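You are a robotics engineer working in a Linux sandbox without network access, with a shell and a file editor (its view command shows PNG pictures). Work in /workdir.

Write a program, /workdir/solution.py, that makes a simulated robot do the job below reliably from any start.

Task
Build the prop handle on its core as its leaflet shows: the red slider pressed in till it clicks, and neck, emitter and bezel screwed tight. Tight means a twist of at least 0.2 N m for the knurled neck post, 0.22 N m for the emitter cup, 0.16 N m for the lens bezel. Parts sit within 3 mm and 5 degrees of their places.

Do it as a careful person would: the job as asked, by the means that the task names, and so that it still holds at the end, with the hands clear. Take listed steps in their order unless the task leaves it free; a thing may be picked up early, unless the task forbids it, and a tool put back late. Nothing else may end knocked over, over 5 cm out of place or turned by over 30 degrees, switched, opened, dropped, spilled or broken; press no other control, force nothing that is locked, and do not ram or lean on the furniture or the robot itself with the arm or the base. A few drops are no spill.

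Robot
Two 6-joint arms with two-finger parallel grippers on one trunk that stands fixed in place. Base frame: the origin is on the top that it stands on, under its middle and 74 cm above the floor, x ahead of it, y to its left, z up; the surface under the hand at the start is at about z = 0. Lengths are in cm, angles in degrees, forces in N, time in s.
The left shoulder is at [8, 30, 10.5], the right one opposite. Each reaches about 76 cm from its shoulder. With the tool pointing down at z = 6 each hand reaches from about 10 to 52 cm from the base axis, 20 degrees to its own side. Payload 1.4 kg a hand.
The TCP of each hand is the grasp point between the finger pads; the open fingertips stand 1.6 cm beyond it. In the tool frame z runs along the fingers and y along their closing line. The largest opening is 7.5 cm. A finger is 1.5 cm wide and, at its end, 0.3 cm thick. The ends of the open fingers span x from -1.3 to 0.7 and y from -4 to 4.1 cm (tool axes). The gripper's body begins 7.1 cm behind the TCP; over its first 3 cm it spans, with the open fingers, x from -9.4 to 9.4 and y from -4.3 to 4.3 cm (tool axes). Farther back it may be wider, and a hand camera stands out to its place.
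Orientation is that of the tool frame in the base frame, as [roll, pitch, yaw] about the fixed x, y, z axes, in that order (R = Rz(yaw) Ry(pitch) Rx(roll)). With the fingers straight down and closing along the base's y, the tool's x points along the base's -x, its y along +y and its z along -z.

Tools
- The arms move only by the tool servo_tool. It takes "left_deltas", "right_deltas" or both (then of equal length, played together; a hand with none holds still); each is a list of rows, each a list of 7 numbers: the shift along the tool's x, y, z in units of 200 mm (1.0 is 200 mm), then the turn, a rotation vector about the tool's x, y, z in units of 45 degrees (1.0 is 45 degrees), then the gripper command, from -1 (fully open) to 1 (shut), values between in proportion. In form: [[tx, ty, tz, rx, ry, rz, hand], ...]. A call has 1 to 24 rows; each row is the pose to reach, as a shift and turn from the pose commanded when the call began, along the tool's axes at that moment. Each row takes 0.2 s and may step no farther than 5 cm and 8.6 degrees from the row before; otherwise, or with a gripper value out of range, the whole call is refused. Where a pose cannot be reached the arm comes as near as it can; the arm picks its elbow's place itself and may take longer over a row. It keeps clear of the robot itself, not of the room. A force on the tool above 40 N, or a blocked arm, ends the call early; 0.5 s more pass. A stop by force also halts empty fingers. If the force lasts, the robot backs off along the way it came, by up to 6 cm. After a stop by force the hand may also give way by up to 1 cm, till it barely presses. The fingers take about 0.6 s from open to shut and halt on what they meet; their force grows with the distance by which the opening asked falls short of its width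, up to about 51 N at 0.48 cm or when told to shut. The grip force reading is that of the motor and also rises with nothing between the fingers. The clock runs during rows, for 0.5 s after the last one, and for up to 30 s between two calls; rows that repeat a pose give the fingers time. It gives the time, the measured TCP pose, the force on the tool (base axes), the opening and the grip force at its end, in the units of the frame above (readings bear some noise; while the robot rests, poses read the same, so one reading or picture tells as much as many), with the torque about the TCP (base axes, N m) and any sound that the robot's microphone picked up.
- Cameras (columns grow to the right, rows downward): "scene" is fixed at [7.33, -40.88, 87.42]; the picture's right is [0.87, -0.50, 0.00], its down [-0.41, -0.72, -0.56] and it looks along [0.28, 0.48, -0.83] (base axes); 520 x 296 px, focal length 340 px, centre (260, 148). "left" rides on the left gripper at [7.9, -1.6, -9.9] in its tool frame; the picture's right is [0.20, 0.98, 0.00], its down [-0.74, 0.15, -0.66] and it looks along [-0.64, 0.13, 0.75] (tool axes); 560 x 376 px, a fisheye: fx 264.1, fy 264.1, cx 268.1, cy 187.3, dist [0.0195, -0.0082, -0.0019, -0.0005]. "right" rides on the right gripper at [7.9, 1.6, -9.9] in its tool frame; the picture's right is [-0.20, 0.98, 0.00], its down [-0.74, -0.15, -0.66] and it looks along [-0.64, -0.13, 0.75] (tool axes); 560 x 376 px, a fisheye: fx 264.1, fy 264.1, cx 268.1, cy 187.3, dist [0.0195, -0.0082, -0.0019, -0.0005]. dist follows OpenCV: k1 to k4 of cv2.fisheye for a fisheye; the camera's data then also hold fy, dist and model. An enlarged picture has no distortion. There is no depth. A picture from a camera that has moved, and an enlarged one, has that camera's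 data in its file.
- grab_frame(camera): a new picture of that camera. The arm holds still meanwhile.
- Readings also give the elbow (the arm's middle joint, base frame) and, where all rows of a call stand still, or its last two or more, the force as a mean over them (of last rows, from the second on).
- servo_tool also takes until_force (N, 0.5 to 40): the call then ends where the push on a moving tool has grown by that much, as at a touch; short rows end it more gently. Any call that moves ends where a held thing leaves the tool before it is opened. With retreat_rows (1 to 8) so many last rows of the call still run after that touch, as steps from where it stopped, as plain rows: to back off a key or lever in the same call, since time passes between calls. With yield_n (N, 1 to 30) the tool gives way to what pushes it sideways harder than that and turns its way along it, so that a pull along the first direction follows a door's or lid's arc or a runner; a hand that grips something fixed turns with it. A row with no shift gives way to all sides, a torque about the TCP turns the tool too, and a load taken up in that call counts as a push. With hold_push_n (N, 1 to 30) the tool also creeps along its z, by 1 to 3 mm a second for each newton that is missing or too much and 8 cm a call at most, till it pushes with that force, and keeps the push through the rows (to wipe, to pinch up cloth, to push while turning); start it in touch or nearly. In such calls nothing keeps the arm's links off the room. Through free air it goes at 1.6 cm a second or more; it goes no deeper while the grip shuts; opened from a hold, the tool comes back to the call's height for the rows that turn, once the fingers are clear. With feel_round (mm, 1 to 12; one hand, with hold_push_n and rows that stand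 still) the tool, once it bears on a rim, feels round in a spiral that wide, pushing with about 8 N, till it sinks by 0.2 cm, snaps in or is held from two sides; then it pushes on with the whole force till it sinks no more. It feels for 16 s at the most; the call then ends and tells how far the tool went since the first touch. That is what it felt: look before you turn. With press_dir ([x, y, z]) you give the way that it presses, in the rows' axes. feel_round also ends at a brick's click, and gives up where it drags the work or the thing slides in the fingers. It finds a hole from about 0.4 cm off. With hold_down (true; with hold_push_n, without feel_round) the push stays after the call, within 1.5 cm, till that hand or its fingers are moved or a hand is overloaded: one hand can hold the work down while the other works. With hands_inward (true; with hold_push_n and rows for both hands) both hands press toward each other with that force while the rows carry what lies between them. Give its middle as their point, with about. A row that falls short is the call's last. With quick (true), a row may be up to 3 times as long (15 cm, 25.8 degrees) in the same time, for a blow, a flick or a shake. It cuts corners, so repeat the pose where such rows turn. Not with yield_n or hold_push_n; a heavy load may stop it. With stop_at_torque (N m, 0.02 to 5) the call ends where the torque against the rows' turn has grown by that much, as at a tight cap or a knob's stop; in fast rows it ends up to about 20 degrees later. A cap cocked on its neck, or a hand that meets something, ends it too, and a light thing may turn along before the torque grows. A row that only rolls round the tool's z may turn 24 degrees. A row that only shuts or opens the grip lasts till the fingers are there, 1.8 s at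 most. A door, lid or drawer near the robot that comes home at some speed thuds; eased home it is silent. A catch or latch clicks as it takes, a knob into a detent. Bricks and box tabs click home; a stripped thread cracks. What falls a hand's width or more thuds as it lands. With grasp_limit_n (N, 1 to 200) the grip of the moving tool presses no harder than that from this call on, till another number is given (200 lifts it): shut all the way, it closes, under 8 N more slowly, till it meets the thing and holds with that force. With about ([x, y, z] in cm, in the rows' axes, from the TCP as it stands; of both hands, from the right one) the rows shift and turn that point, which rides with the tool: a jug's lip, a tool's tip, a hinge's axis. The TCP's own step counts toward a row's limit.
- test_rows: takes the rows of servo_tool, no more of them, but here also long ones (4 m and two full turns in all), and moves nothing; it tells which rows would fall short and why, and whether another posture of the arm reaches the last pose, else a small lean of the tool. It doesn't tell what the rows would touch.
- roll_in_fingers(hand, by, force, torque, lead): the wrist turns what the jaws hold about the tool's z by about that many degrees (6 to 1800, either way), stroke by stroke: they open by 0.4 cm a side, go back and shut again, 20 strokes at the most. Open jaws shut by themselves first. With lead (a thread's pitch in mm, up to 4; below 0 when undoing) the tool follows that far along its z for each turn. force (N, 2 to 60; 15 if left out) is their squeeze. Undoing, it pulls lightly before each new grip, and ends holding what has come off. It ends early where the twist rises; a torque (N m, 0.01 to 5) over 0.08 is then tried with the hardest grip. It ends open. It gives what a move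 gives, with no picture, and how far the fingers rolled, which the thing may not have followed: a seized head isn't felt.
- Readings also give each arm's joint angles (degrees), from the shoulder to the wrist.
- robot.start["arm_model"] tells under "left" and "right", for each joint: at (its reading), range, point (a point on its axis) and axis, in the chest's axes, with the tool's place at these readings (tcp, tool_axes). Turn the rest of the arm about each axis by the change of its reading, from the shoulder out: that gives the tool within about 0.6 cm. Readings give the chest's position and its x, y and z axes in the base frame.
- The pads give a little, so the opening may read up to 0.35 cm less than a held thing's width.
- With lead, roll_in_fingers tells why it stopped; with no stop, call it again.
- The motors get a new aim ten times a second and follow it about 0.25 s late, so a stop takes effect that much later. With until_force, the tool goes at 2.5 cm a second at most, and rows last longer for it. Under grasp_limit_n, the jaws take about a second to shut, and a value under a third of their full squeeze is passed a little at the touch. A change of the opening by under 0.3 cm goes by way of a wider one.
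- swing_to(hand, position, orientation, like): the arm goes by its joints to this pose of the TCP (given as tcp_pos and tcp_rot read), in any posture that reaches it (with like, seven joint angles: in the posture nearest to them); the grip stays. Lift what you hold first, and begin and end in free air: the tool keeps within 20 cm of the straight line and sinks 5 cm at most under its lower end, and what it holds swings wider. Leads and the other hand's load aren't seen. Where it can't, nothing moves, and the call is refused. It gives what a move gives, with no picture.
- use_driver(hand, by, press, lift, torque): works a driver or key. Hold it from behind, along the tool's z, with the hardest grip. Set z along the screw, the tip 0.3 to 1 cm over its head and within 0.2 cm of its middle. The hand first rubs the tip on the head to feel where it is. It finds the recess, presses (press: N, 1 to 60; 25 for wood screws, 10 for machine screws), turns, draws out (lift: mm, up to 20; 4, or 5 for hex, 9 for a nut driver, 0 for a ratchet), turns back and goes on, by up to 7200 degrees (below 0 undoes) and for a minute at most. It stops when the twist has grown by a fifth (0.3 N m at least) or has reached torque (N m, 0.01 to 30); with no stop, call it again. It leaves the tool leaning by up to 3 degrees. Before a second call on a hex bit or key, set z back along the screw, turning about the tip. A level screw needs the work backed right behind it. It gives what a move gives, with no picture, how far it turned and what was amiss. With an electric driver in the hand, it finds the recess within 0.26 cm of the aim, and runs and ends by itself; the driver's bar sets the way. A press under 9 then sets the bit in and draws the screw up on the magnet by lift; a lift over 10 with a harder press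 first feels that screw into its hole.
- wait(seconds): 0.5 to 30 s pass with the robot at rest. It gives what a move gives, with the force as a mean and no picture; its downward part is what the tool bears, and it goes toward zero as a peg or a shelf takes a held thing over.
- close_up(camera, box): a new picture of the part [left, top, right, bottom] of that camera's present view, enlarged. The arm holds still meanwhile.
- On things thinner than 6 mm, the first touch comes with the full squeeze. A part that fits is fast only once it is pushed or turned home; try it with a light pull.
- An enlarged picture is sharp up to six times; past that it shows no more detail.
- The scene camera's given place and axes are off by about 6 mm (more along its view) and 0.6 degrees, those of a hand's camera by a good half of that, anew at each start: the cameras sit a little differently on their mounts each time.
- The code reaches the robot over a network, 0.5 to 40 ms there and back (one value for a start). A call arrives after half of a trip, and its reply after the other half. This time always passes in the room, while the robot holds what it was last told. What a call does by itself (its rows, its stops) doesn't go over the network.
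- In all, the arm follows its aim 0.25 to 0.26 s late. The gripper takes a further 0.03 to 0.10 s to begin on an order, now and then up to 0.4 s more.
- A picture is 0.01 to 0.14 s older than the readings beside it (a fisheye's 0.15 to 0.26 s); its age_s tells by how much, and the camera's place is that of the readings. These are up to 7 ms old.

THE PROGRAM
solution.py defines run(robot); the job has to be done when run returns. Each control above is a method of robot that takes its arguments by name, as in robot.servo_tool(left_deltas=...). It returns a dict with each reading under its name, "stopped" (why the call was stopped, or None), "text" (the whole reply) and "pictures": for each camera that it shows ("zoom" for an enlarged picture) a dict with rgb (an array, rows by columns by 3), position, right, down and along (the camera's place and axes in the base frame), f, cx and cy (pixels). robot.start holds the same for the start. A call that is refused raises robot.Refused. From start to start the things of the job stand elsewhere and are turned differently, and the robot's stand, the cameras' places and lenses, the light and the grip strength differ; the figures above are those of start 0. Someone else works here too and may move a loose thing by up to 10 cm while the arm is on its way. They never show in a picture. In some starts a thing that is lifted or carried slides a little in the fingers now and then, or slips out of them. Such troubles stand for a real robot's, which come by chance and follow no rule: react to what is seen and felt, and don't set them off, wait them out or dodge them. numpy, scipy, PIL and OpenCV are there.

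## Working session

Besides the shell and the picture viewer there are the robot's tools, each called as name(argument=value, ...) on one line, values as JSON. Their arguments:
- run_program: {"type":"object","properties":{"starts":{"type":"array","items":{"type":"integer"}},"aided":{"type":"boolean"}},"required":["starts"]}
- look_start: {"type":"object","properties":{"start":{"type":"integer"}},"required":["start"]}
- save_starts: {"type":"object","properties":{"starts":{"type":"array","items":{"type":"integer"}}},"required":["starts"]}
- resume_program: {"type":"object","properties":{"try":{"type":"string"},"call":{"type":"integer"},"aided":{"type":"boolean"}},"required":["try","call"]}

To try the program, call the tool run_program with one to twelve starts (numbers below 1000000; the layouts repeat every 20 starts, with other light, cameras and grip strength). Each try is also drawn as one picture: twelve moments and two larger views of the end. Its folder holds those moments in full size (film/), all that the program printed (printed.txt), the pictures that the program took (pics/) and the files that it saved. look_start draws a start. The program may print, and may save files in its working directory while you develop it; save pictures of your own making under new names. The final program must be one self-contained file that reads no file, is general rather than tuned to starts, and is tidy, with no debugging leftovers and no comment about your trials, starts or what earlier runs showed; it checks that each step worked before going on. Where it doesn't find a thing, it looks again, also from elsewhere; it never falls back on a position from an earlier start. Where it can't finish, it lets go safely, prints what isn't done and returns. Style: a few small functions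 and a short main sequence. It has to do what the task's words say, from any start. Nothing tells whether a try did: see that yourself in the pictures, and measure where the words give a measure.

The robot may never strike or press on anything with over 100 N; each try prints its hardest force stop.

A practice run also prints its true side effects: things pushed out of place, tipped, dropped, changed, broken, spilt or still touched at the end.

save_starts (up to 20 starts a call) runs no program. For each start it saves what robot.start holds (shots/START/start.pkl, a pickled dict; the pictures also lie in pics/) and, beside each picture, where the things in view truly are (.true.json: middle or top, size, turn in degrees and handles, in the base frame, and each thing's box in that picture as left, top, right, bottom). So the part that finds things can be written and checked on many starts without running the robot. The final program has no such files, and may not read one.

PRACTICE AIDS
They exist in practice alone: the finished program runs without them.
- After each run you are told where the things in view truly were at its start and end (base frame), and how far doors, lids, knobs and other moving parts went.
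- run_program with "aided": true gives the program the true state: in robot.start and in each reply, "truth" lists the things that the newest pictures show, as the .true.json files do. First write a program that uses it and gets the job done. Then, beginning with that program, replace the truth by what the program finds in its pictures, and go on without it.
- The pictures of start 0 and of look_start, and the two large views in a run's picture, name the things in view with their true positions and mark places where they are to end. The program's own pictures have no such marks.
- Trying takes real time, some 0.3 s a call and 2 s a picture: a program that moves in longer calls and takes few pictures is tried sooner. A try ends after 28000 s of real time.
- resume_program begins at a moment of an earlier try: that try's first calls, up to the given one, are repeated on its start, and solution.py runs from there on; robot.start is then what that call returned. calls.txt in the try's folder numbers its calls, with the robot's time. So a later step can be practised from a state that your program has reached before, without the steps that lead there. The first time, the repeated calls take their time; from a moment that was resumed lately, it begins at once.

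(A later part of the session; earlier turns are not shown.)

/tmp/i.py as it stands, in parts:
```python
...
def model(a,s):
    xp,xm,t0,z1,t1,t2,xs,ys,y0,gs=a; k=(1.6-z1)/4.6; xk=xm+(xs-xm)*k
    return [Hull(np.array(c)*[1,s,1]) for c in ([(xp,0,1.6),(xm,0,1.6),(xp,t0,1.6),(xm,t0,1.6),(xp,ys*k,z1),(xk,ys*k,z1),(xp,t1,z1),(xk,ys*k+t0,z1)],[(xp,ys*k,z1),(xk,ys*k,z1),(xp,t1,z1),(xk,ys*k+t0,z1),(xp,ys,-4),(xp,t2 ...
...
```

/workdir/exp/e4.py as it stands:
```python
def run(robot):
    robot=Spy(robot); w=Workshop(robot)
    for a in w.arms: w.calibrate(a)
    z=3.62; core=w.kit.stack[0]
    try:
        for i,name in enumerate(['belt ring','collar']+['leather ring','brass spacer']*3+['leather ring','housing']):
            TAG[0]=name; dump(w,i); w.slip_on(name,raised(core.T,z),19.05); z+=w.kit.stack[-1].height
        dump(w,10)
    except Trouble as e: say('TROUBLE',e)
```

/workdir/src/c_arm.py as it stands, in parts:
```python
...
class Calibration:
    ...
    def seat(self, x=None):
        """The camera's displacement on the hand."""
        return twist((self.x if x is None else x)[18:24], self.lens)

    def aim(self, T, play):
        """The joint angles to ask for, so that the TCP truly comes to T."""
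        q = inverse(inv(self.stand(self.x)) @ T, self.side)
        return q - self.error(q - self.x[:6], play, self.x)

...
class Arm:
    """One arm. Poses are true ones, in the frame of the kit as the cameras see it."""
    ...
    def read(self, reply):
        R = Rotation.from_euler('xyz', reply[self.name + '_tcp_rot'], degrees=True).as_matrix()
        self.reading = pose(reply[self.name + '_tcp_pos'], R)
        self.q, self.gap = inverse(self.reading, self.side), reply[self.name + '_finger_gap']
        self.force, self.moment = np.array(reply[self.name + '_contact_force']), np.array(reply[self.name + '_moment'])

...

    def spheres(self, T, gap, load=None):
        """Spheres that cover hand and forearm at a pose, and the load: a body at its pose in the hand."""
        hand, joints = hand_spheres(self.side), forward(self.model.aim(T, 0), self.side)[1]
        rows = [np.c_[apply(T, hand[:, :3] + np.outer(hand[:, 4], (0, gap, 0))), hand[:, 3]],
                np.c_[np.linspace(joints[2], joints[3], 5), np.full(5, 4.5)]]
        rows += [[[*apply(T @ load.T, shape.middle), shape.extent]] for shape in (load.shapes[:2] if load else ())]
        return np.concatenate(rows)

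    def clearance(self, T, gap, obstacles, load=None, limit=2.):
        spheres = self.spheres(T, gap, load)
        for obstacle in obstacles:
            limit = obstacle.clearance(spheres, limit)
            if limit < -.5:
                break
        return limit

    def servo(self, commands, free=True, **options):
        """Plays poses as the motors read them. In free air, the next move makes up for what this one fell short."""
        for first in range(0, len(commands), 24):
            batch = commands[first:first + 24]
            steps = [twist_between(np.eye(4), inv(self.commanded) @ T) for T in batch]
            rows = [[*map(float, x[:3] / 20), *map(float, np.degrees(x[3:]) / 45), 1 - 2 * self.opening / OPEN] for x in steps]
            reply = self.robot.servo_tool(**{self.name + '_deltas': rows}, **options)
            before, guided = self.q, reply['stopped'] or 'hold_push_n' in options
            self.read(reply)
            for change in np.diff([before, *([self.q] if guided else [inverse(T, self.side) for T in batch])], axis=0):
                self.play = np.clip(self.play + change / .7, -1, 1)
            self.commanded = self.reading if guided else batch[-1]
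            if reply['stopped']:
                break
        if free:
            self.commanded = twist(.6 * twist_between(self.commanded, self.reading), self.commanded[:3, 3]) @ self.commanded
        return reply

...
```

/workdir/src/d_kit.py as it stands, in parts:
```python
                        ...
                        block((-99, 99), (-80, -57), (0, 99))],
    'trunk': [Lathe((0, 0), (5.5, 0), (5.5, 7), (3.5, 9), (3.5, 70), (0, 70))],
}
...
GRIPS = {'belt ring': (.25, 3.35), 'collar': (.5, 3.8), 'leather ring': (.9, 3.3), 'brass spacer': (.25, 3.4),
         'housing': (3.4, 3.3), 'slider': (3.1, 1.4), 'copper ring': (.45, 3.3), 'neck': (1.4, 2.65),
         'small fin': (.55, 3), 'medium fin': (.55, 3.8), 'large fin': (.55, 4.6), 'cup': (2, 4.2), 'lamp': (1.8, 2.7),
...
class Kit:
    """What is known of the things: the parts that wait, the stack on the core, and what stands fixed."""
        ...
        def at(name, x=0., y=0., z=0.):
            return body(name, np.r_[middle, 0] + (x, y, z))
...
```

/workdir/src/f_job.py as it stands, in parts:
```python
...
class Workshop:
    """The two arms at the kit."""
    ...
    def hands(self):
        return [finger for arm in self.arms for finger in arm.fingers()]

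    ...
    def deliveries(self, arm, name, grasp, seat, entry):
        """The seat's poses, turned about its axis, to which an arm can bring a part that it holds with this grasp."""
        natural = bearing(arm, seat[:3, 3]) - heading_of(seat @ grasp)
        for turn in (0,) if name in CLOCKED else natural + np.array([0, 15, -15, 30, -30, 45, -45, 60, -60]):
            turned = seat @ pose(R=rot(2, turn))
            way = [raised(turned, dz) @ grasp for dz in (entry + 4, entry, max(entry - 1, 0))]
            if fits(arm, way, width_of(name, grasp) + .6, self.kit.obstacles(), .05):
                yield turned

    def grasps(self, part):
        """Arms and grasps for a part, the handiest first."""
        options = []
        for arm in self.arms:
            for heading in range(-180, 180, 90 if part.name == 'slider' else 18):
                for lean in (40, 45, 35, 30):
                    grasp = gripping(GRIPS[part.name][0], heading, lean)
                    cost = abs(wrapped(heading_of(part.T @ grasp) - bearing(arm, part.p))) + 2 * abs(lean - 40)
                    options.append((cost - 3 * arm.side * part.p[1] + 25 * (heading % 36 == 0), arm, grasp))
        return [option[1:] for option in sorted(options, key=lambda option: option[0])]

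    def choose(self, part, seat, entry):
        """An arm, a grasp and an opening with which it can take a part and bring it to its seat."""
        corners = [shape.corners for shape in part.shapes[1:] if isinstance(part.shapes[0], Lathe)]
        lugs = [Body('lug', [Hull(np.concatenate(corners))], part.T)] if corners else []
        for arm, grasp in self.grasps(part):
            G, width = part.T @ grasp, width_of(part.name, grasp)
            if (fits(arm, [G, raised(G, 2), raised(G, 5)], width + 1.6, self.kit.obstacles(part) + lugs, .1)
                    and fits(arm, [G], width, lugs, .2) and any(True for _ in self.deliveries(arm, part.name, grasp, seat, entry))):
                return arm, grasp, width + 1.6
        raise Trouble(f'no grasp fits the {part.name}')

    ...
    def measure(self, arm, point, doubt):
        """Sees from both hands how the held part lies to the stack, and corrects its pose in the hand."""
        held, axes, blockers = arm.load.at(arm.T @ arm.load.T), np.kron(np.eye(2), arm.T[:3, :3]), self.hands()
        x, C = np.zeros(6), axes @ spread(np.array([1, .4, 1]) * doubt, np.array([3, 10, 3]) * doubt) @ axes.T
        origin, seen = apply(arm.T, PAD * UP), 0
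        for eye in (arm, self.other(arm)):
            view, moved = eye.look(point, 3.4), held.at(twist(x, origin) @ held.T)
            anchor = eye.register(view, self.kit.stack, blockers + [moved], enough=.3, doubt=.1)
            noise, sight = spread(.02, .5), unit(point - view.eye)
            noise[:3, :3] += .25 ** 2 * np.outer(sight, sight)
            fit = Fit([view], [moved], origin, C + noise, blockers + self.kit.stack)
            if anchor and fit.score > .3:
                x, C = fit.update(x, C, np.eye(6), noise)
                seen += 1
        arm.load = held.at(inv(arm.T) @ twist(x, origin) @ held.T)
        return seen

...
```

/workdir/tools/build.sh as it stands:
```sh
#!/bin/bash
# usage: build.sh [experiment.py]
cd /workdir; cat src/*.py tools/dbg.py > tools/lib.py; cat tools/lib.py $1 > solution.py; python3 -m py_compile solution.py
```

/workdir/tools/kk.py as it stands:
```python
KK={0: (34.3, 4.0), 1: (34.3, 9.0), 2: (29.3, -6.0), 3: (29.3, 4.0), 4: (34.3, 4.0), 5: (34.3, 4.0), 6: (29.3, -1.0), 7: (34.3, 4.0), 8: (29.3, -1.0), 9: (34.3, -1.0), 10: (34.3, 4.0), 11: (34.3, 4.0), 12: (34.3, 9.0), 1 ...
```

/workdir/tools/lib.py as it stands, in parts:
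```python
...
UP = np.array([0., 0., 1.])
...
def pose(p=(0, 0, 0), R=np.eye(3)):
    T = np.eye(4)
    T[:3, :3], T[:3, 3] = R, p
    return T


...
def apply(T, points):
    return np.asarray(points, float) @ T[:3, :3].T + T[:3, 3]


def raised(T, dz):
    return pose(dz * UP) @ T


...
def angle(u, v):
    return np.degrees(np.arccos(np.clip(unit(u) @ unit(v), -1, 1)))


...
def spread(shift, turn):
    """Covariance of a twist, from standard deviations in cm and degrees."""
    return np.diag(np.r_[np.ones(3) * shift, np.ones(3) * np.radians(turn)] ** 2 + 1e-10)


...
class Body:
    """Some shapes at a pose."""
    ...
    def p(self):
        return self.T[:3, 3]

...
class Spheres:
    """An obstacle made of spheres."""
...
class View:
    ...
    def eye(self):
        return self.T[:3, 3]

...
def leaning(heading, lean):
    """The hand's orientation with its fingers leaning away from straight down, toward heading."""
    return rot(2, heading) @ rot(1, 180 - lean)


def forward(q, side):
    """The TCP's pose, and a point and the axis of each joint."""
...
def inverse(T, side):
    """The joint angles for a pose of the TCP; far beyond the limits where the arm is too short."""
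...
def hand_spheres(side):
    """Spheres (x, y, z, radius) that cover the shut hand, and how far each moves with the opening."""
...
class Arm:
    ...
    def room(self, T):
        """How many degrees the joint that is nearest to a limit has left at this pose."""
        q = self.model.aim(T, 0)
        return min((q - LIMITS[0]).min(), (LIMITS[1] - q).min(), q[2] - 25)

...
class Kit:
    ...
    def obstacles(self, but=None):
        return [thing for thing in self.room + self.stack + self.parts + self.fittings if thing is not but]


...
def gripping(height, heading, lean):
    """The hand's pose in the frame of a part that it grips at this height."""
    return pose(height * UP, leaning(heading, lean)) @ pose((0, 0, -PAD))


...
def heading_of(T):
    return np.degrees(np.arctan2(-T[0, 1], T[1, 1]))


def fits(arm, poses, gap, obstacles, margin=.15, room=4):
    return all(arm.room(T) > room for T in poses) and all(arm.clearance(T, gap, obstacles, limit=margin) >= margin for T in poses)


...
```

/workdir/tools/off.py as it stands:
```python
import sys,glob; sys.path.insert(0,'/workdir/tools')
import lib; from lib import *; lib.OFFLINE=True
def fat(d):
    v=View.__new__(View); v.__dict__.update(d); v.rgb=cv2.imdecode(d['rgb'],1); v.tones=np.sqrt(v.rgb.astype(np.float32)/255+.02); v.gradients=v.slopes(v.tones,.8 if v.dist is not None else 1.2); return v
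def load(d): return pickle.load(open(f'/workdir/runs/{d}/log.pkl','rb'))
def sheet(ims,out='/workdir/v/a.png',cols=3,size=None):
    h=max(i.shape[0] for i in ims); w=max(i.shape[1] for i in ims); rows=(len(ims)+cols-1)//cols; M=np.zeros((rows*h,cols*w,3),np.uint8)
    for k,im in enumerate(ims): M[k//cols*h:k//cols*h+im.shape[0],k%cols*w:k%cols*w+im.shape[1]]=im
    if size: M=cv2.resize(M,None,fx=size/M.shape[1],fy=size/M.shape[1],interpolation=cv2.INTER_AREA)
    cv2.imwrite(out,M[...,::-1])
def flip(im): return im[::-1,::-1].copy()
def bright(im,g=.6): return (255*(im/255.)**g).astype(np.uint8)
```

run_program(starts=[0])

```text
start 0: the program ran to its end; ended at 2 s after 500 calls; force stops 0; side effects: none; picture: runs/018_start0/film.png
truly, at the start (base frame, cm): belt ring middle [34.3, 14.1, 2.3], turned -90.0 degrees; ribbed collar middle [42.1, 30.0, 2.5], turned -90.0 degrees; leather grip ring middle [26.5, 22.5, 2.8], turned -90.0 degrees; brass spacer middle [34.3, 37.5, 2.3], turned -90.0 degrees; leather grip ring middle [42.1, 15.0, 2.8], turned -90.0 degrees; brass spacer middle [26.5, 30.0, 2.3], turned -90.0 degrees; leather grip ring middle [34.3, 22.5, 2.8], turned -90.0 degrees; brass spacer middle [26.5, 15.0, 2.3], turned -90.0 degrees; leather grip ring middle [42.1, 22.5, 2.8], turned -90.0 degrees; switch housing middle [33.6, 30.0, 4.1], turned -90.0 degrees; copper ring middle [26.5, -22.6, 2.4], turned -90.0 degrees; small cooling fin middle [26.5, -7.0, 2.5], turned -90.0 degrees; medium cooling fin middle [42.1, -22.6, 2.5], turned -90.0 degrees; large cooling fin middle [34.3, -7.0, 2.5], turned -90.0 degrees; lamp module middle [51.5, -21.6, 2.4], turned 124.0 degrees; green lens middle [46.7, 0.0, 2.2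], turned 127.0 degrees
truly, at the end (base frame, cm): belt ring middle [34.3, 14.1, 2.3], turned -90.0 degrees; ribbed collar middle [42.1, 30.0, 2.5], turned -90.0 degrees; leather grip ring middle [26.5, 22.5, 2.8], turned -90.0 degrees; brass spacer middle [34.3, 37.5, 2.3], turned -90.0 degrees; leather grip ring middle [42.1, 15.0, 2.8], turned -90.0 degrees; brass spacer middle [26.5, 30.0, 2.3], turned -90.0 degrees; leather grip ring middle [34.3, 22.5, 2.8], turned -90.0 degrees; brass spacer middle [26.5, 15.0, 2.3], turned -90.0 degrees; leather grip ring middle [42.1, 22.5, 2.8], turned -90.0 degrees; switch housing middle [33.6, 30.0, 4.1], turned -90.0 degrees; copper ring middle [26.5, -22.6, 2.4], turned -90.0 degrees; small cooling fin middle [26.5, -7.0, 2.5], turned -90.0 degrees; medium cooling fin middle [42.1, -22.6, 2.5], turned -90.0 degrees; large cooling fin middle [34.3, -7.0, 2.5], turned -90.0 degrees; lamp module middle [51.5, -21.6, 2.4], turned 124.0 degrees; green lens middle [46.7, 0.0, 2.2], turned 127.0 degrees
{'stopped': None, 'text': 'every row is in reach', 'every row is in reach': ''}
{'stopped': None, 'text': 'every row is in reach', 'every row is in reach': ''}
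{'stopped': None, 'text': 'every row is in reach', 'every row is in reach': ''}
```

```bash
cd /workdir && export OMP_NUM_THREADS=1 OPENBLAS_NUM_THREADS=1; cat > /tmp/a.py <<'E'
import sys,re,collections; sys.path.insert(0,'tools')
from off import *
L=load('018_start0'); print(collections.Counter(re.sub(r'-?[\d.]+','#',t) for T,t in L).most_common(8))
bad=np.array(['body' in t for T,t in L]); rows=[]
def seg(p,a,b): t=np.clip((p-a)@(b-a)/((b-a)@(b-a)),0,1); return np.linalg.norm(p-a-t*(b-a))
for T,t in L:
    q=inverse(T,1); J=forward(q,1)[1]; cam=apply(T,(7.9,-1.6,-9.9)); mot=apply(T,(-4.4,0,-12))
    pts=np.array([cam,mot,J[4],J[3],T[:3,3],apply(T,(-8,0,-8)),apply(T,(0,3,-8)),apply(T,(0,-3,-8))])
    rows.append([seg(cam,np.array([6,30,0.]),np.array([6,30,10.5])),seg(cam,J[1],J[2]),np.hypot(*pts[:,:2].T).min(),min(seg(p,np.array([6,30,0.]),np.array([6,30,10.5])) for p in pts[1:]),min(seg(p,J[1],J[2]) for p in pts[1:]),cam[2],q[2]])
rows=np.array(rows); print(bad.sum())
for k in range(5): print(k,np.sort(rows[~bad,k])[:8])
m=rows[~bad].min(0)
un=bad&(rows[:,:5]>m[:5]).all(1); print(un.sum()); print(rows[un])
E
python3 /tmp/a.py
```

```text
[('every row is in reach', 438), ("left hand would fall short: row # (row #: the arm would meet the robot's body; short by # cm and # degrees; no clear posture reaches the last pose from here; it does with the tool turned by [#, #, #] degrees about the base axes)", 42), ("left hand would fall short: row # (row #: the arm would meet the robot's body; short by # cm and # degrees; no clear posture reaches the last pose from here)", 17), ("left hand would fall short: row # (row #: the arm would meet the robot's body; short by # cm and # degrees; another posture of the arm reaches the last pose)", 3)]
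62
0 [6.9  7.8  7.98 8.11 8.28 8.35 8.51 8.57]
1 [6.42 6.51 6.63 6.72 6.77 6.92 7.   7.03]
2 [2.84 2.98 3.46 3.5  4.16 4.38 4.46 5.2 ]
3 [ 8.61  9.47  9.53 10.17 10.39 10.59 10.74 10.99]
4 [6.64 8.03 8.05 8.27 8.63 8.77 8.78 9.1 ]
14
[[ 12.42  11.48  38.7    8.91   7.08  13.92 144.62]
 [ 28.49  26.66   4.3   22.27  20.26   8.05 124.21]
 [ 14.46  13.18  33.15  10.29   8.3   18.97 131.72]
 [ 32.1   30.75   5.81  26.34  24.02   4.11 115.16]
 [ 18.12  17.5   12.5   12.48  10.85   3.84 148.08]
 [ 35.    32.58   4.87  30.49  25.16   7.75 107.83]
 [ 23.88  22.77   4.43  22.49  20.34   4.28 140.03]
 [ 12.04  10.23  33.61   9.43   7.69   9.27 140.86]
 [ 35.42  33.11   5.37  30.22  25.15   6.8  108.23]
 [ 29.16  27.25   4.69  30.81  24.01   8.64 121.63]
 [ 34.7   33.41   4.81  29.59  25.02   2.7  110.96]
 [ 14.17  12.94  29.24   9.78   7.98  13.8  142.2 ]
 [ 23.21  22.37   7.89  17.39  15.62   3.44 136.74]
 [ 34.49  32.22   3.91  32.73  25.13   8.07 108.78]]
```

```bash
cd /workdir && export OMP_NUM_THREADS=1 OPENBLAS_NUM_THREADS=1; cat > /tmp/a.py <<'E'
import sys,re,collections; sys.path.insert(0,'tools')
from off import *
L=load('018_start0'); bad=np.array(['body' in t for T,t in L]); rows=[]
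extra=[(pose(p,leaning(h,40)),'body') for p,h in (((26.01, 22.62, 7.51),-18),((21.9, 18.5, 8.07),-18),((26.66, 30.31, 9.39),18))]; L=L+extra; bad=np.r_[bad,[True]*3]
def seg(S,a,b): p=S[:,:3]; t=np.clip((p-a)@(b-a)/((b-a)@(b-a)),0,1); return (np.linalg.norm(p-a-t[:,None]*(b-a),axis=1)-S[:,3]).min()
H=hand_spheres(1)
for T,t in L:
    q=inverse(T,1); J=forward(q,1)[1]; S=np.c_[apply(T,H[:,:3]+np.outer(H[:,4],(0,7.5,0))),H[:,3]]
    rows.append([seg(S,np.array([6,30,0.]),np.array([6,30,5.])),seg(S,J[1]-2*UP,J[1]),seg(S,J[1],J[2]),seg(S,np.zeros(3),6*UP),seg(S,np.zeros(3),60*UP),S[:,2].min()])
rows=np.array(rows); print(rows[-3:])
near=rows[:,:3].min(1)<rows[:,4]
for k in (0,1,2): print(k,'bad',np.sort(rows[bad&near,k])[-8:],'good',np.sort(rows[~bad,k])[:5])
for k in (3,4): print(k,'bad',np.sort(rows[bad&~near,k])[-8:],'good',np.sort(rows[~bad,k])[:5])
print(rows[bad&near&(rows[:,1]>7.5)])
E
python3 /tmp/a.py
```

```text
[[ 8.6   5.38  5.39 26.84 26.33  5.86]
 [ 9.43  6.16  6.16 21.44 20.53  6.42]
 [10.76  6.98  6.98 27.98 27.39  7.74]]
0 bad [ 8.88  9.24  9.25  9.43  9.86 10.41 10.76 11.07] good [5.   7.87 8.47 8.47 8.5 ]
1 bad [4.35 4.57 5.38 5.83 6.08 6.16 6.98 7.36] good [4.76 4.82 4.95 5.01 5.05]
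2 bad [4.13 4.25 4.35 4.46 5.39 6.16 6.98 8.09] good [4.52 4.61 4.73 4.76 4.82]
3 bad [2.7  2.86 2.91 3.28 3.48 3.53 3.91 5.99] good [5.27 5.56 5.86 5.89 6.2 ]
4 bad [2.01 2.4  2.56 2.79 2.97 3.47 3.91 5.99] good [-0.2   0.62  0.94  1.56  2.26]
[]
```

```bash
cd /workdir && python3 - <<'E'
s=open('src/f_job.py').read()
s=s.replace("fits(arm, [G], width, lugs, .2)","fits(arm, [G], width, lugs, .05)")
s=s.replace("for lean in (40, 45, 35, 30):","for lean in (40, 45, 35, 30, 25):")
s=s.replace("for dz in (entry + 4, entry, max(entry - 1, 0))]","for dz in (entry + 3, entry, max(entry - 1, 0))]")
open('src/f_job.py','w').write(s)
s=open('src/c_arm.py').read()
a=s.index("    def spheres(self"); b=s.index("        for obstacle in obstacles:")
s=s[:a]+'''    def spheres(self, T, gap, load=None):
        """Spheres that cover upper arm (4), forearm (5) and hand at a pose, and the load: a body at its pose in the hand."""
        hand, joints = hand_spheres(self.side), forward(self.model.aim(T, 0), self.side)[1]
        rows = [np.c_[np.linspace(joints[1], joints[2], 4, endpoint=False), (7.5, 5, 5, 5)],
                np.c_[np.linspace(joints[2], joints[3], 5), np.full(5, 4.5)],
                np.c_[apply(T, hand[:, :3] + np.outer(hand[:, 4], (0, gap, 0))), hand[:, 3]]]
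        rows += [[[*apply(T @ load.T, shape.middle), shape.extent]] for shape in (load.shapes[:2] if load else ())]
        return np.concatenate(rows)

    def clearance(self, T, gap, obstacles, load=None, limit=2.):
        """How far the arm keeps from the obstacles and from itself, if that is under limit."""
        upper_arm, spheres = np.split(self.spheres(T, gap, load), [4])
        limit = Spheres(upper_arm).clearance(spheres[5:], limit)
'''+s[b:]
s=s.replace("            before, guided = self.q,","            reply['stopped'] = reply['stopped'] or ('out of reach' if 'out of reach' in reply['text'] else None)\n            before, guided = self.q,")
open('src/c_arm.py','w').write(s)
s=open('src/d_kit.py').read()
s=s.replace("(5.5, 0), (5.5, 7), (3.5, 9), (3.5, 70)","(6.3, 0), (6.3, 8), (4, 11), (4, 70)")
open('src/d_kit.py','w').write(s)
E
tools/build.sh exp/e4.py; cat > tools/plan.py <<'E'
import sys; sys.path.insert(0,'tools')
from off import *
from kk import KK
class R: pass
for s in (0,1,2,3,6,9,13):
    r=R(); r.start=pickle.load(open(f'shots/{s}/start.pkl','rb'))
    w=Workshop.__new__(Workshop); w.kit=Kit(np.array(KK[s])); w.arms=[Arm(r,'left'),Arm(r,'right')]; core=w.kit.stack[0]; z=3.62; out=[]; lib.TRACE=lambda *a:None; t=time.time()
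    for name in ['belt ring','collar']+['leather ring','brass spacer']*3+['leather ring','housing','slider','copper ring','neck','small fin','medium fin','large fin','cup']:
        part=next(p for p in w.kit.parts if p.name==name); seat=raised(core.T,z); top=max(b.p[2]+b.height for b in w.kit.stack)
        if name=='slider': seat=pose((-2.45,0,-2))@seat; top=z
        try:
            arm,g,o=w.choose(part,seat,top-seat[2,3]); d=next(w.deliveries(arm,name,g,seat,top-seat[2,3]))
            out.append(f'{name[:4]} {arm.name[0]} {heading_of(part.T@g):.0f}/{180-angle(g[:3,2],UP):.0f}>{heading_of(d@g):.0f}')
        except Trouble as e: out.append(name+' FAIL')
        w.kit.parts.remove(part); w.kit.stack.append(part.at(seat)); z+={'slider':0,'neck':1.8}.get(name,part.height)
    print(s,round(time.time()-t,1),'; '.join(out))
E
export OMP_NUM_THREADS=1 OPENBLAS_NUM_THREADS=1; python3 tools/plan.py
```

```text
0 1.0 belt l -54/25>-54; coll l -18/40>-43; leat l -54/40>-43; bras l 18/40>-43; leat l -18/40>-43; bras l -54/40>-43; leat l -18/40>-43; bras l -54/40>-43; leat l -18/40>-43; hous l -18/40>-18; slid r 90/40>90; copp r 54/40>36; neck r 18/40>51; smal r 54/40>51; medi r 18/40>51; larg r 54/40>51; cup r 18/40>51
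1 1.0 belt l -54/25>-54; coll l 18/40>-37; leat l 18/40>-37; bras l 18/40>-37; leat l -18/40>-37; bras l 54/40>-37; leat l -18/40>-37; bras l -54/40>-37; leat l -18/40>-37; hous l -18/40>-18; slid r 90/40>90; copp r 18/40>40; neck r 18/40>55; smal r 54/40>55; medi r 18/40>55; larg r 54/40>55; cup r 18/45>55
2 1.2 belt l -54/25>-54; coll l -18/40>-58; leat l -18/40>-58; bras l 18/40>-58; leat l -54/40>-58; bras l 18/40>-58; leat l -54/40>-58; bras l -54/40>-58; leat l -18/40>-58; hous l -18/40>-18; slid r -0/40>-0; copp r -90/35>47; neck r -18/40>47; smal r 90/40>47; medi r -18/40>47; larg r 18/40>47; cup r 18/40>47
3 1.4 belt l -54/25>-54; coll l -18/40>-49; leat l 18/40>-49; bras l 18/40>-49; leat l -18/40>-49; bras l -90/30>-49; leat l -18/40>-49; bras l -18/40>-49; leat l -18/40>-49; housing FAIL; slid r 90/40>90; copp r -18/40>42; neck r 18/40>57; smal r 54/40>57; medi r 18/40>57; larg r 54/40>57; cup r 18/40>57
6 1.0 belt l -54/25>-54; coll l -18/40>-54; leat l -90/40>-54; bras l 18/40>-54; leat l -18/40>-54; bras l 18/30>-54; leat l -18/40>-54; bras l -54/40>-54; leat l -18/40>-54; hous l -0/45>-0; slid r -0/40>-0; copp r 90/35>37; neck r 18/40>52; smal r 18/40>52; medi r 18/40>52; larg r 54/40>52; cup r 18/40>52
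9 1.1 belt l -54/25>-54; coll l -18/40>-48; leat l -18/40>-48; bras l 18/40>-48; leat l -18/40>-48; bras l 18/40>-48; leat l -18/40>-48; bras l -54/40>-48; leat l -18/40>-48; hous l -18/40>-18; slid r -0/40>-0; copp r -18/40>47; neck r 18/40>47; smal r 54/40>47; medi r 18/40>47; larg r 18/40>47; cup r 18/40>47
13 1.5 belt l -54/25>-54; coll l 18/40>-30; leat l 54/40>-30; bras l 18/40>-30; leat l -18/40>-30; bras l 54/40>-30; leat l 18/40>-30; bras l 18/40>-30; leat l 18/40>-30; hous l 18/40>18; slid l -0/40>-0; copp r 54/40>43; neck r 54/40>58; smal l -54/40>-30; medi l -54/40>-30; larg l -54/40>-30; cup l -54/40>-30
```

```bash
cd /workdir && export OMP_NUM_THREADS=1 OPENBLAS_NUM_THREADS=1; cat > /tmp/a.py <<'E'
import sys; sys.path.insert(0,'tools')
from off import *
from kk import KK
class R: pass
for s in (3,2):
    r=R(); r.start=pickle.load(open(f'shots/{s}/start.pkl','rb'))
    w=Workshop.__new__(Workshop); w.kit=Kit(np.array(KK[s])); w.arms=[Arm(r,'left'),Arm(r,'right')]; a=w.arms[0]
    part=w.kit.parts[9]; w.kit.parts=w.kit.parts[9:]; seat=raised(w.kit.stack[0].T,13); lug=[Body('l',part.shapes[1:2],part.T)]
    for lean in (45,40,35,30,25,20):
        o=[]
        for h in (-45,-36,-27,-18,0,18,36):
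            g=gripping(3.4,h,lean); G=part.T@g
            o.append('%4.1f %4.1f %3d %3d'%(min(a.clearance(raised(G,z),4.9,w.kit.obstacles(part)) for z in (0,2,5)),a.clearance(G,3.3,lug) if 0 else lug[0].clearance(a.spheres(G,3.3),2),a.room(G),a.room(raised(seat,9)@g)))
        print(lean,' | '.join(o))
E
python3 /tmp/a.py
```

```text
45  2.0 -0.4  31  33 |  2.0 -0.4  27  32 |  0.3 -0.2  24  29 | -0.9  0.1  22  25 | -1.3  0.6  20  10 |  1.2  0.1  22 -10 |  2.0 -0.4  27 -37
40  2.0 -0.4  34  26 |  2.0 -0.3  31  25 |  0.4 -0.2  28  22 | -0.8  0.1  26  18 | -1.1  0.6  24   6 |  1.3  0.1  26 -12 |  2.0 -0.3  31 -36
35  2.0 -0.4  37  19 |  2.0 -0.2  34  18 |  0.7 -0.2  32  16 | -0.4  0.1  30  12 | -0.7  0.6  29   1 |  1.6  0.1  30 -14 |  2.0 -0.2  34 -35
30  2.0 -0.4  39  12 |  2.0 -0.2  37  11 |  1.0 -0.1  36   9 | -0.1  0.1  34   6 | -0.3  0.6  33  -3 |  1.9  0.1  34 -16 |  2.0 -0.2  37 -36
25  2.0 -0.4  40   4 |  2.0 -0.2  41   3 |  1.5  0.0  39   2 |  0.5  0.2  38   0 |  0.3  0.6  38  -8 |  2.0  0.2  38 -19 |  2.0 -0.2  41 -37
20  2.0 -0.4  37  -3 |  2.0 -0.2  39  -4 |  2.0  0.0  41  -5 |  1.2  0.2  42  -7 |  1.1  0.6  42 -13 |  2.0  0.2  42 -23 |  2.0 -0.2  39 -910
45  1.5 -0.4  25  33 |  0.7 -0.4  23  30 |  0.6 -0.2  22  25 |  1.2  0.1  22  18 |  2.0  0.6  25  -5 |  2.0  0.1  32 -910 |  2.0 -0.4  39 -910
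40  1.6 -0.4  29  24 |  0.9 -0.3  28  21 |  0.8 -0.2  27  16 |  1.4  0.1  27  10 |  2.0  0.6  30 -17 |  2.0  0.1  35 -910 |  2.0 -0.3  39 -910
35  1.9 -0.4  34  15 |  1.2 -0.2  32  12 |  1.1 -0.2  32   7 |  1.7  0.1  32   0 |  2.0  0.6  34 -910 |  2.0  0.1  38 -910 |  2.0 -0.2  38 -910
30  2.0 -0.4  38   3 |  1.6 -0.2  37   0 |  1.6 -0.1  36  -4 |  2.0  0.1  36 -910 |  2.0  0.6  38 -910 |  2.0  0.1  42 -910 |  2.0 -0.2  37 -910
25  2.0 -0.4  42 -910 |  2.0 -0.2  41 -910 |  2.0  0.0  41 -910 |  2.0  0.2  41 -910 |  2.0  0.6  42 -910 |  2.0  0.2  43 -910 |  2.0 -0.2  36 -910
20  2.0 -0.4  43 -910 |  2.0 -0.2  44 -910 |  2.0  0.0  45 -910 |  2.0  0.2  45 -910 |  2.0  0.6  43 -910 |  2.0  0.2  39 -910 |  2.0 -0.2  34 -910
```

```bash
cd /workdir && python3 - <<'E'
s=open('src/f_job.py').read()
s=s.replace("90 if part.name == 'slider' else 18","90 if part.name == 'slider' else 9")
s=s.replace("+ 2 * abs(lean - 40)","+ 3 * abs(lean - 40)").replace("25 * (heading % 36 == 0)","25 * (heading % 36 != 18) + 15 * (heading % 2)")
s=s.replace("self.kit.obstacles(part) + lugs, .1)\n                    and fits(arm, [G], width, lugs, .05)","self.kit.obstacles(part), .1) and fits(arm, [G], width, lugs, .05)\n                    and fits(arm, [G], width + 1.6, lugs, .35)")
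s=s.replace('''        held, axes, blockers = arm.load.at(arm.T @ arm.load.T), np.kron(np.eye(2), arm.T[:3, :3]), self.hands()
        x, C = np.zeros(6), axes @ spread(np.array([1, .4, 1]) * doubt, np.array([3, 10, 3]) * doubt) @ axes.T
''','''        held, axes, blockers = arm.load.at(arm.T @ arm.load.T), np.kron(np.eye(2), arm.T[:3, :3]), self.hands()
        x, C = np.zeros(6), axes @ spread(np.array([1, .4, 1]) * doubt, np.array([3, 10, 3]) * doubt) @ axes.T
        C[5, 5] += np.radians(10 * doubt) ** 2
''')
open('src/f_job.py','w').write(s)
s=open('src/d_kit.py').read()
s=s.replace("'housing': (3.4, 3.3)","'housing': (3.8, 3.35)")
open('src/d_kit.py','w').write(s)
E
tools/build.sh exp/e4.py; export OMP_NUM_THREADS=1 OPENBLAS_NUM_THREADS=1; python3 tools/plan.py | grep -o "\(belt\|hous\)[^;]*;" | tr '\n' ' '
```

```text
belt l -72/40>-72; hous l -18/40>-18; belt l -72/40>-72; hous l -18/40>-18; belt l -72/40>-72; hous l -18/40>-18; belt l -72/40>-72; housing FAIL; belt l -72/40>-72; housing FAIL; belt l -72/40>-72; hous l -18/40>-18; belt l -72/40>-72; hous l 18/40>18; 
```

run_program(starts=[0,2,3,13], aided=true)

```text
start 0: the program ran to its end; ended at 449 s after 302 calls; force stops 0; side effects: none; picture: runs/019_start0/film.png
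truly, at the start (base frame, cm): belt ring middle [34.3, 14.1, 2.3], turned -90.0 degrees; ribbed collar middle [42.1, 30.0, 2.5], turned -90.0 degrees; leather grip ring middle [26.5, 22.5, 2.8], turned -90.0 degrees; brass spacer middle [34.3, 37.5, 2.3], turned -90.0 degrees; leather grip ring middle [42.1, 15.0, 2.8], turned -90.0 degrees; brass spacer middle [26.5, 30.0, 2.3], turned -90.0 degrees; leather grip ring middle [34.3, 22.5, 2.8], turned -90.0 degrees; brass spacer middle [26.5, 15.0, 2.3], turned -90.0 degrees; leather grip ring middle [42.1, 22.5, 2.8], turned -90.0 degrees; switch housing middle [33.6, 30.0, 4.1], turned -90.0 degrees; copper ring middle [26.5, -22.6, 2.4], turned -90.0 degrees; small cooling fin middle [26.5, -7.0, 2.5], turned -90.0 degrees; medium cooling fin middle [42.1, -22.6, 2.5], turned -90.0 degrees; large cooling fin middle [34.3, -7.0, 2.5], turned -90.0 degrees; lamp module middle [51.5, -21.6, 2.4], turned 124.0 degrees; green lens middle [46.7, 0.0, 2.2], turned 127.0 degrees
truly, at the end (base frame, cm): belt ring middle [33.2, 3.2, 3.8], turned -106.0 degrees; ribbed collar middle [33.5, 4.0, 4.6], turned -144.0 degrees; leather grip ring middle [33.5, 4.0, 5.9], turned -106.0 degrees; brass spacer middle [33.5, 4.0, 6.9], turned -139.0 degrees; leather grip ring middle [33.5, 4.0, 8.0], turned -123.0 degrees; brass spacer middle [33.4, 4.0, 9.0], turned 179.0 degrees; leather grip ring middle [33.5, 4.0, 10.0], turned -114.0 degrees; brass spacer middle [33.5, 4.0, 11.1], turned -114.0 degrees; leather grip ring middle [33.5, 4.0, 12.1], turned -114.0 degrees; switch housing middle [32.7, 4.1, 15.0], turned -90.0 degrees; copper ring middle [26.5, -22.6, 2.4], turned -90.0 degrees; small cooling fin middle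 [26.5, -7.0, 2.5], turned -90.0 degrees; medium cooling fin middle [42.1, -22.6, 2.5], turned -90.0 degrees; large cooling fin middle [34.3, -7.0, 2.5], turned -90.0 degrees; lamp module middle [51.5, -21.6, 2.4], turned 124.0 degrees; green lens middle [46.7, 0.0, 2.2], turned 127.0 degrees

start 2: the program ran to its end; ended at 470 s after 306 calls; force stops 0; side effects: none; picture: runs/019_start2/film.png
truly, at the start (base frame, cm): belt ring middle [29.3, 4.1, 2.3], turned -90.0 degrees; ribbed collar middle [37.1, 20.0, 2.5], turned -90.0 degrees; leather grip ring middle [21.5, 12.5, 2.8], turned -90.0 degrees; brass spacer middle [29.3, 27.5, 2.3], turned -90.0 degrees; leather grip ring middle [37.1, 5.0, 2.8], turned -90.0 degrees; brass spacer middle [21.5, 20.0, 2.3], turned -90.0 degrees; leather grip ring middle [29.3, 12.5, 2.8], turned -90.0 degrees; brass spacer middle [21.5, 5.0, 2.3], turned -90.0 degrees; leather grip ring middle [37.1, 12.5, 2.8], turned -90.0 degrees; switch housing middle [28.6, 20.0, 4.1], turned -90.0 degrees; copper ring middle [21.5, -32.6, 2.4], turned -90.0 degrees; small cooling fin middle [21.5, -17.0, 2.5], turned -90.0 degrees; medium cooling fin middle [37.1, -32.6, 2.5], turned -90.0 degrees; large cooling fin middle [29.3, -17.0, 2.5], turned -90.0 degrees; lamp module middle [12.3, -0.2, 1.2], turned -103.0 degrees; green lens middle [18.6, -8.5, 2.2], turned 99.0 degrees
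truly, at the end (base frame, cm): belt ring middle [28.5, -6.8, 3.8], turned -89.0 degrees; ribbed collar middle [28.5, -5.9, 4.6], turned -125.0 degrees; leather grip ring middle [28.5, -5.9, 5.9], turned -125.0 degrees; brass spacer middle [28.5, -6.0, 6.9], turned -167.0 degrees; leather grip ring middle [28.5, -6.0, 8.0], turned -95.0 degrees; brass spacer middle [28.5, -6.0, 9.0], turned -167.0 degrees; leather grip ring middle [28.5, -6.0, 10.0], turned -98.0 degrees; brass spacer middle [28.5, -5.9, 11.1], turned -93.0 degrees; leather grip ring middle [28.5, -6.0, 12.1], turned -131.0 degrees; switch housing middle [27.7, -6.0, 15.0], turned -90.0 degrees; copper ring middle [21.5, -32.6, 2.4], turned -90.0 degrees; small cooling fin middle [21.5, -17.0, 2.5], turned -90.0 degrees; medium cooling fin middle [37.1, -32.6, 2.5], turned -90.0 degrees; large cooling fin middle [29.3, -17.0, 2.5], turned -90.0 degrees; lamp module middle [12.3, -0.2, 1.2], turned -103.0 degrees; green lens middle [18.6, -8.5, 2.2], turned 99.0 degrees

start 3: the program ran to its end; ended at 271 s after 170 calls; force stops 0; side effects: none; picture: runs/019_start3/film.png
truly, at the start (base frame, cm): belt ring middle [29.3, 14.1, 2.3], turned -90.0 degrees; ribbed collar middle [37.1, 30.0, 2.5], turned -90.0 degrees; leather grip ring middle [21.5, 22.5, 2.8], turned -90.0 degrees; brass spacer middle [29.3, 37.5, 2.3], turned -90.0 degrees; leather grip ring middle [37.1, 15.0, 2.8], turned -90.0 degrees; brass spacer middle [21.5, 30.0, 2.3], turned -90.0 degrees; leather grip ring middle [29.3, 22.5, 2.8], turned -90.0 degrees; brass spacer middle [21.5, 15.0, 2.3], turned -90.0 degrees; leather grip ring middle [37.1, 22.5, 2.8], turned -90.0 degrees; switch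 housing middle [28.6, 30.0, 4.1], turned -90.0 degrees; copper ring middle [21.5, -22.6, 2.4], turned -90.0 degrees; small cooling fin middle [21.5, -7.0, 2.5], turned -90.0 degrees; medium cooling fin middle [37.1, -22.6, 2.5], turned -90.0 degrees; large cooling fin middle [29.3, -7.0, 2.5], turned -90.0 degrees; lamp module middle [14.0, -13.7, 1.2], turned 144.0 degrees; green lens middle [36.4, 5.7, 2.2], turned 71.0 degrees
truly, at the end (base frame, cm): belt ring middle [28.5, 3.1, 3.8], turned -89.0 degrees; ribbed collar middle [28.5, 4.0, 4.6], turned -117.0 degrees; leather grip ring middle [28.5, 4.0, 5.9], turned -156.0 degrees; brass spacer middle [28.5, 4.0, 6.9], turned -158.0 degrees; leather grip ring middle [28.5, 4.0, 8.0], turned -86.0 degrees; brass spacer middle [21.5, 30.0, 2.3], turned -90.0 degrees; leather grip ring middle [29.3, 22.5, 2.8], turned -90.0 degrees; brass spacer middle [21.5, 15.0, 2.3], turned -90.0 degrees; leather grip ring middle [37.1, 22.5, 2.8], turned -90.0 degrees; switch housing middle [28.6, 30.0, 4.1], turned -90.0 degrees; copper ring middle [21.5, -22.6, 2.4], turned -90.0 degrees; small cooling fin middle [21.5, -7.0, 2.5], turned -90.0 degrees; medium cooling fin middle [37.1, -22.6, 2.5], turned -90.0 degrees; large cooling fin middle [29.3, -7.0, 2.5], turned -90.0 degrees; lamp module middle [14.0, -13.7, 1.2], turned 144.0 degrees; green lens middle [36.4, 5.7, 2.2], turned 71.0 degrees
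TROUBLE the left arm finds no place to watch from

start 13: the program ran to its end; ended at 489 s after 340 calls; force stops 0; side effects: none; picture: runs/019_start13/film.png
truly, at the start (base frame, cm): belt ring middle [34.3, 24.1, 2.3], turned -90.0 degrees; ribbed collar middle [42.1, 40.0, 2.5], turned -90.0 degrees; leather grip ring middle [26.5, 32.5, 2.8], turned -90.0 degrees; brass spacer middle [34.3, 47.5, 2.3], turned -90.0 degrees; leather grip ring middle [42.1, 25.0, 2.8], turned -90.0 degrees; brass spacer middle [26.5, 40.0, 2.3], turned -90.0 degrees; leather grip ring middle [34.3, 32.5, 2.8], turned -90.0 degrees; brass spacer middle [26.5, 25.0, 2.3], turned -90.0 degrees; leather grip ring middle [42.1, 32.5, 2.8], turned -90.0 degrees; switch housing middle [33.6, 40.0, 4.1], turned -90.0 degrees; copper ring middle [26.5, -12.6, 2.4], turned -90.0 degrees; small cooling fin middle [26.5, 3.0, 2.5], turned -90.0 degrees; medium cooling fin middle [42.1, -12.6, 2.5], turned -90.0 degrees; large cooling fin middle [34.3, 3.0, 2.5], turned -90.0 degrees; lamp module middle [47.4, -7.1, 2.4], turned 19.0 degrees; green lens middle [17.7, 9.6, 1.0], turned 84.0 degrees
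truly, at the end (base frame, cm): belt ring middle [33.5, 13.1, 3.8], turned -89.0 degrees; ribbed collar middle [33.4, 14.0, 4.6], turned -141.0 degrees; leather grip ring middle [33.4, 14.0, 5.9], turned -176.0 degrees; brass spacer middle [33.5, 14.0, 6.9], turned -140.0 degrees; leather grip ring middle [33.5, 14.0, 8.0], turned -104.0 degrees; brass spacer middle [33.5, 14.0, 9.0], turned -176.0 degrees; leather grip ring middle [33.5, 14.0, 10.0], turned -140.0 degrees; brass spacer middle [33.5, 14.0, 11.1], turned -140.0 degrees; leather grip ring middle [33.5, 14.0, 12.1], turned -139.0 degrees; switch housing middle [32.8, 14.0, 15.0], turned -91.0 degrees; copper ring middle [26.5, -12.6, 2.4], turned -90.0 degrees; small cooling fin middle [26.5, 3.0, 2.5], turned -90.0 degrees; large cooling fin middle [34.3, 3.0, 2.5], turned -90.0 degrees; green lens middle [17.7, 9.6, 1.0], turned 84.0 degrees; switch slider middle [42.1, 3.0, 3.0], turned -90.0 degrees; knurled neck post middle [34.3, -4.8, 4.9], turned -90.0 degrees
```

```bash
cd /workdir; for s in 0 2 3 13; do echo $s $(grep -c "LOWER.*True" runs/019_start$s/trace.txt) $(grep -c "LOWER.*False" runs/019_start$s/trace.txt) $(grep -c MEASURE runs/019_start$s/trace.txt); done; grep -h "SEAT\|False" runs/019_start0/trace.txt runs/019_start13/trace.txt| cut -c1-130; grep -h MEASURE runs/019_start13/trace.txt | cut -c1-150 | tail -12; ls runs/019_start0/pics | tail -3
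```

```text
0 10 1 13
2 10 0 12
3 5 0 8
13 10 2 15
[57] SEAT belt ring [ 0.03  0.03 -0.08] [0.07 0.1  1.1 ] 0.44 ([33.3, 3.2, 3.9], -107.0, 0)
[86] SEAT collar [-0.05  0.   -0.01] [ 0.24 -0.23 -0.  ] 0.65 ([33.4, 4.0, 4.6], -149.0, 0)
[112] SEAT leather ring [-0.08  0.09  0.02] [-0.12 -0.18 -0.  ] 0.59 ([33.5, 4.0, 5.9], -111.0, 0)
[139] SEAT brass spacer [-0.06  0.06 -0.02] [-0.17 -0.06  0.  ] 0.73 ([33.6, 4.0, 6.9], -140.0, 0)
[168] SEAT leather ring [-0.09  0.03 -0.02] [-0.84 -1.07  0.06] 0.47 ([33.5, 4.0, 8.0], -123.0, 0)
[192] SEAT brass spacer [-0.08  0.05  0.04] [-0.27 -0.17  0.01] 0.76 ([33.5, 4.0, 9.0], 179.0, 0)
[214] SEAT leather ring [-0.11  0.1   0.07] [-0.38 -0.57  0.01] 0.49 ([33.5, 4.0, 10.0], -114.0, 0)
[234] SEAT brass spacer [-0.07  0.    0.06] [0.03 0.03 0.  ] 0.68 ([33.5, 4.0, 11.1], -114.0, 0)
[261] LOWER leather ring False [ 0.25 -0.14  7.66] [np.float64(6.830000000000001)]
[277] SEAT leather ring [-0.1   0.06 -0.03] [-1.05 -0.8  -0.21] 0.35 ([33.5, 4.0, 12.1], -114.0, 0)
[302] SEAT housing [ 0.08  0.03 -0.1 ] [-0.07  0.35 -0.05] 0.65 ([32.7, 4.1, 15.0], -90.0, 0)
[68] SEAT belt ring [-0.02  0.02 -0.1 ] [ 0.15 -0.02  0.77] 0.81 ([33.5, 13.1, 3.9], -89.0, 0)
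[94] SEAT collar [-0.02  0.01  0.01] [-0.11 -0.23 -0.  ] 0.57 ([33.5, 14.0, 4.6], -141.0, 0)
[119] SEAT leather ring [-0.07  0.02  0.03] [0.27 0.21 0.  ] 0.64 ([33.5, 14.0, 5.9], -176.0, 0)
[150] LOWER brass spacer False [ 0.71 -0.41 12.37] [np.float64(11.53)]
[160] LOWER brass spacer False [ 0.6  -0.44 12.35] [np.float64(11.53)]
[188] SEAT brass spacer [0.01 0.01 0.03] [ 0.   -0.05 -0.  ] 0.81 ([33.5, 14.0, 6.9], -139.0, 0)
[208] SEAT leather ring [-0.05 -0.01 -0.01] [-0.16 -0.14  0.  ] 0.59 ([33.5, 14.0, 8.0], -104.0, 0)
[235] SEAT brass spacer [ 0.05  0.   -0.03] [ 0.07 -0.14 -0.  ] 0.76 ([33.5, 14.0, 9.0], -175.0, 0)
[259] SEAT leather ring [-0.11  0.08  0.02] [-0.39 -0.56  0.01] 0.59 ([33.5, 14.0, 10.0], -140.0, 0)
[284] SEAT brass spacer [-0.03  0.01  0.01] [-0.05 -0.04  0.  ] 0.8 ([33.5, 14.0, 11.1], -139.0, 0)
[311] SEAT leather ring [-0.08  0.06  0.04] [-0.31 -0.33  0.01] 0.49 ([33.5, 14.0, 12.1], -139.0, 0)
[340] SEAT housing [ 0.1   0.06 -0.07] [-0.18  0.02 -0.03] 0.65 ([32.8, 14.0, 15.0], -91.0, 0)
[141] MEASURE brass spacer seen 2 change [ 0.15 -0.07  0.05] [ 0.42 -0.19  0.01] at [ 0.15 -0.02 19.52] tilt 0.6 ([33.5, 14.1, 19.8], -139.0, 1)
[145] MEASURE brass spacer seen 2 change [ 0.06 -0.05  0.  ] [ 0.   -0.   -0.03] at [ 0.06 -0.03 19.56] tilt 0.2 ([33.3, 14.1, 19.9], -139.0, 0)
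[155] MEASURE brass spacer seen 2 change [-0.    0.06 -0.01] [0.1  0.1  0.18] at [ 0.02  0.08 19.58] tilt 0.4 ([33.3, 14.2, 19.9], -139.0, 0)
[166] MEASURE brass spacer seen 2 change [-0.23  0.1   0.12] [ 0.05 -0.08 -0.06] at [-0.21  0.11 19.63] tilt 0.2 ([33.3, 14.1, 19.9], -139.0, 0)
[172] MEASURE brass spacer seen 2 change [ 0.16 -0.03 -0.08] [-0.13 -0.06 -0.02] at [ 0.13 -0.04 19.47] tilt 0.2 ([33.5, 14.0, 19.8], -139.0, 0)
[179] MEASURE brass spacer seen 2 change [0.01 0.08 0.01] [0.05 0.09 0.16] at [ 0.01  0.08 19.52] tilt 0.2 ([33.4, 14.1, 19.8], -139.0, 0)
[202] MEASURE leather ring seen 2 change [ 0.09  0.03 -0.06] [0.13 0.18 0.19] at [ 0.04  0.05 19.51] tilt 0.5 ([33.5, 14.1, 20.3], -104.0, 0)
[227] MEASURE brass spacer seen 2 change [-0.07  0.09  0.03] [ 0.66 -0.29  0.1 ] at [-0.11  0.03 19.6 ] tilt 0.7 ([33.3, 14.0, 19.9], -175.0, 1)
[250] MEASURE leather ring seen 2 change [ 0.02 -0.07 -0.01] [-0.06 -0.01 -0.14] at [-0.02 -0.08 19.52] tilt 0.3 ([33.4, 13.9, 20.3], -140.0, 0)
[275] MEASURE brass spacer seen 2 change [0.02 0.12 0.02] [0.03 0.25 0.38] at [ 0.04  0.12 19.58] tilt 0.1 ([33.5, 14.1, 19.9], -139.0, 0)
[302] MEASURE leather ring seen 2 change [ 0.04 -0.07 -0.  ] [ 0.06  0.09 -0.1 ] at [ 0.05  0.02 19.54] tilt 0.3 ([33.5, 14.0, 20.4], -139.0, 0)
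[331] MEASURE housing seen 2 change [-0.06  0.08  0.02] [ 0.08 -0.09  0.9 ] at [-0.05  0.06 19.65] tilt 0.1 ([32.7, 14.1, 21.7], -90.0, 0)
335_zoom.png
341_zoom.json
341_zoom.png
```

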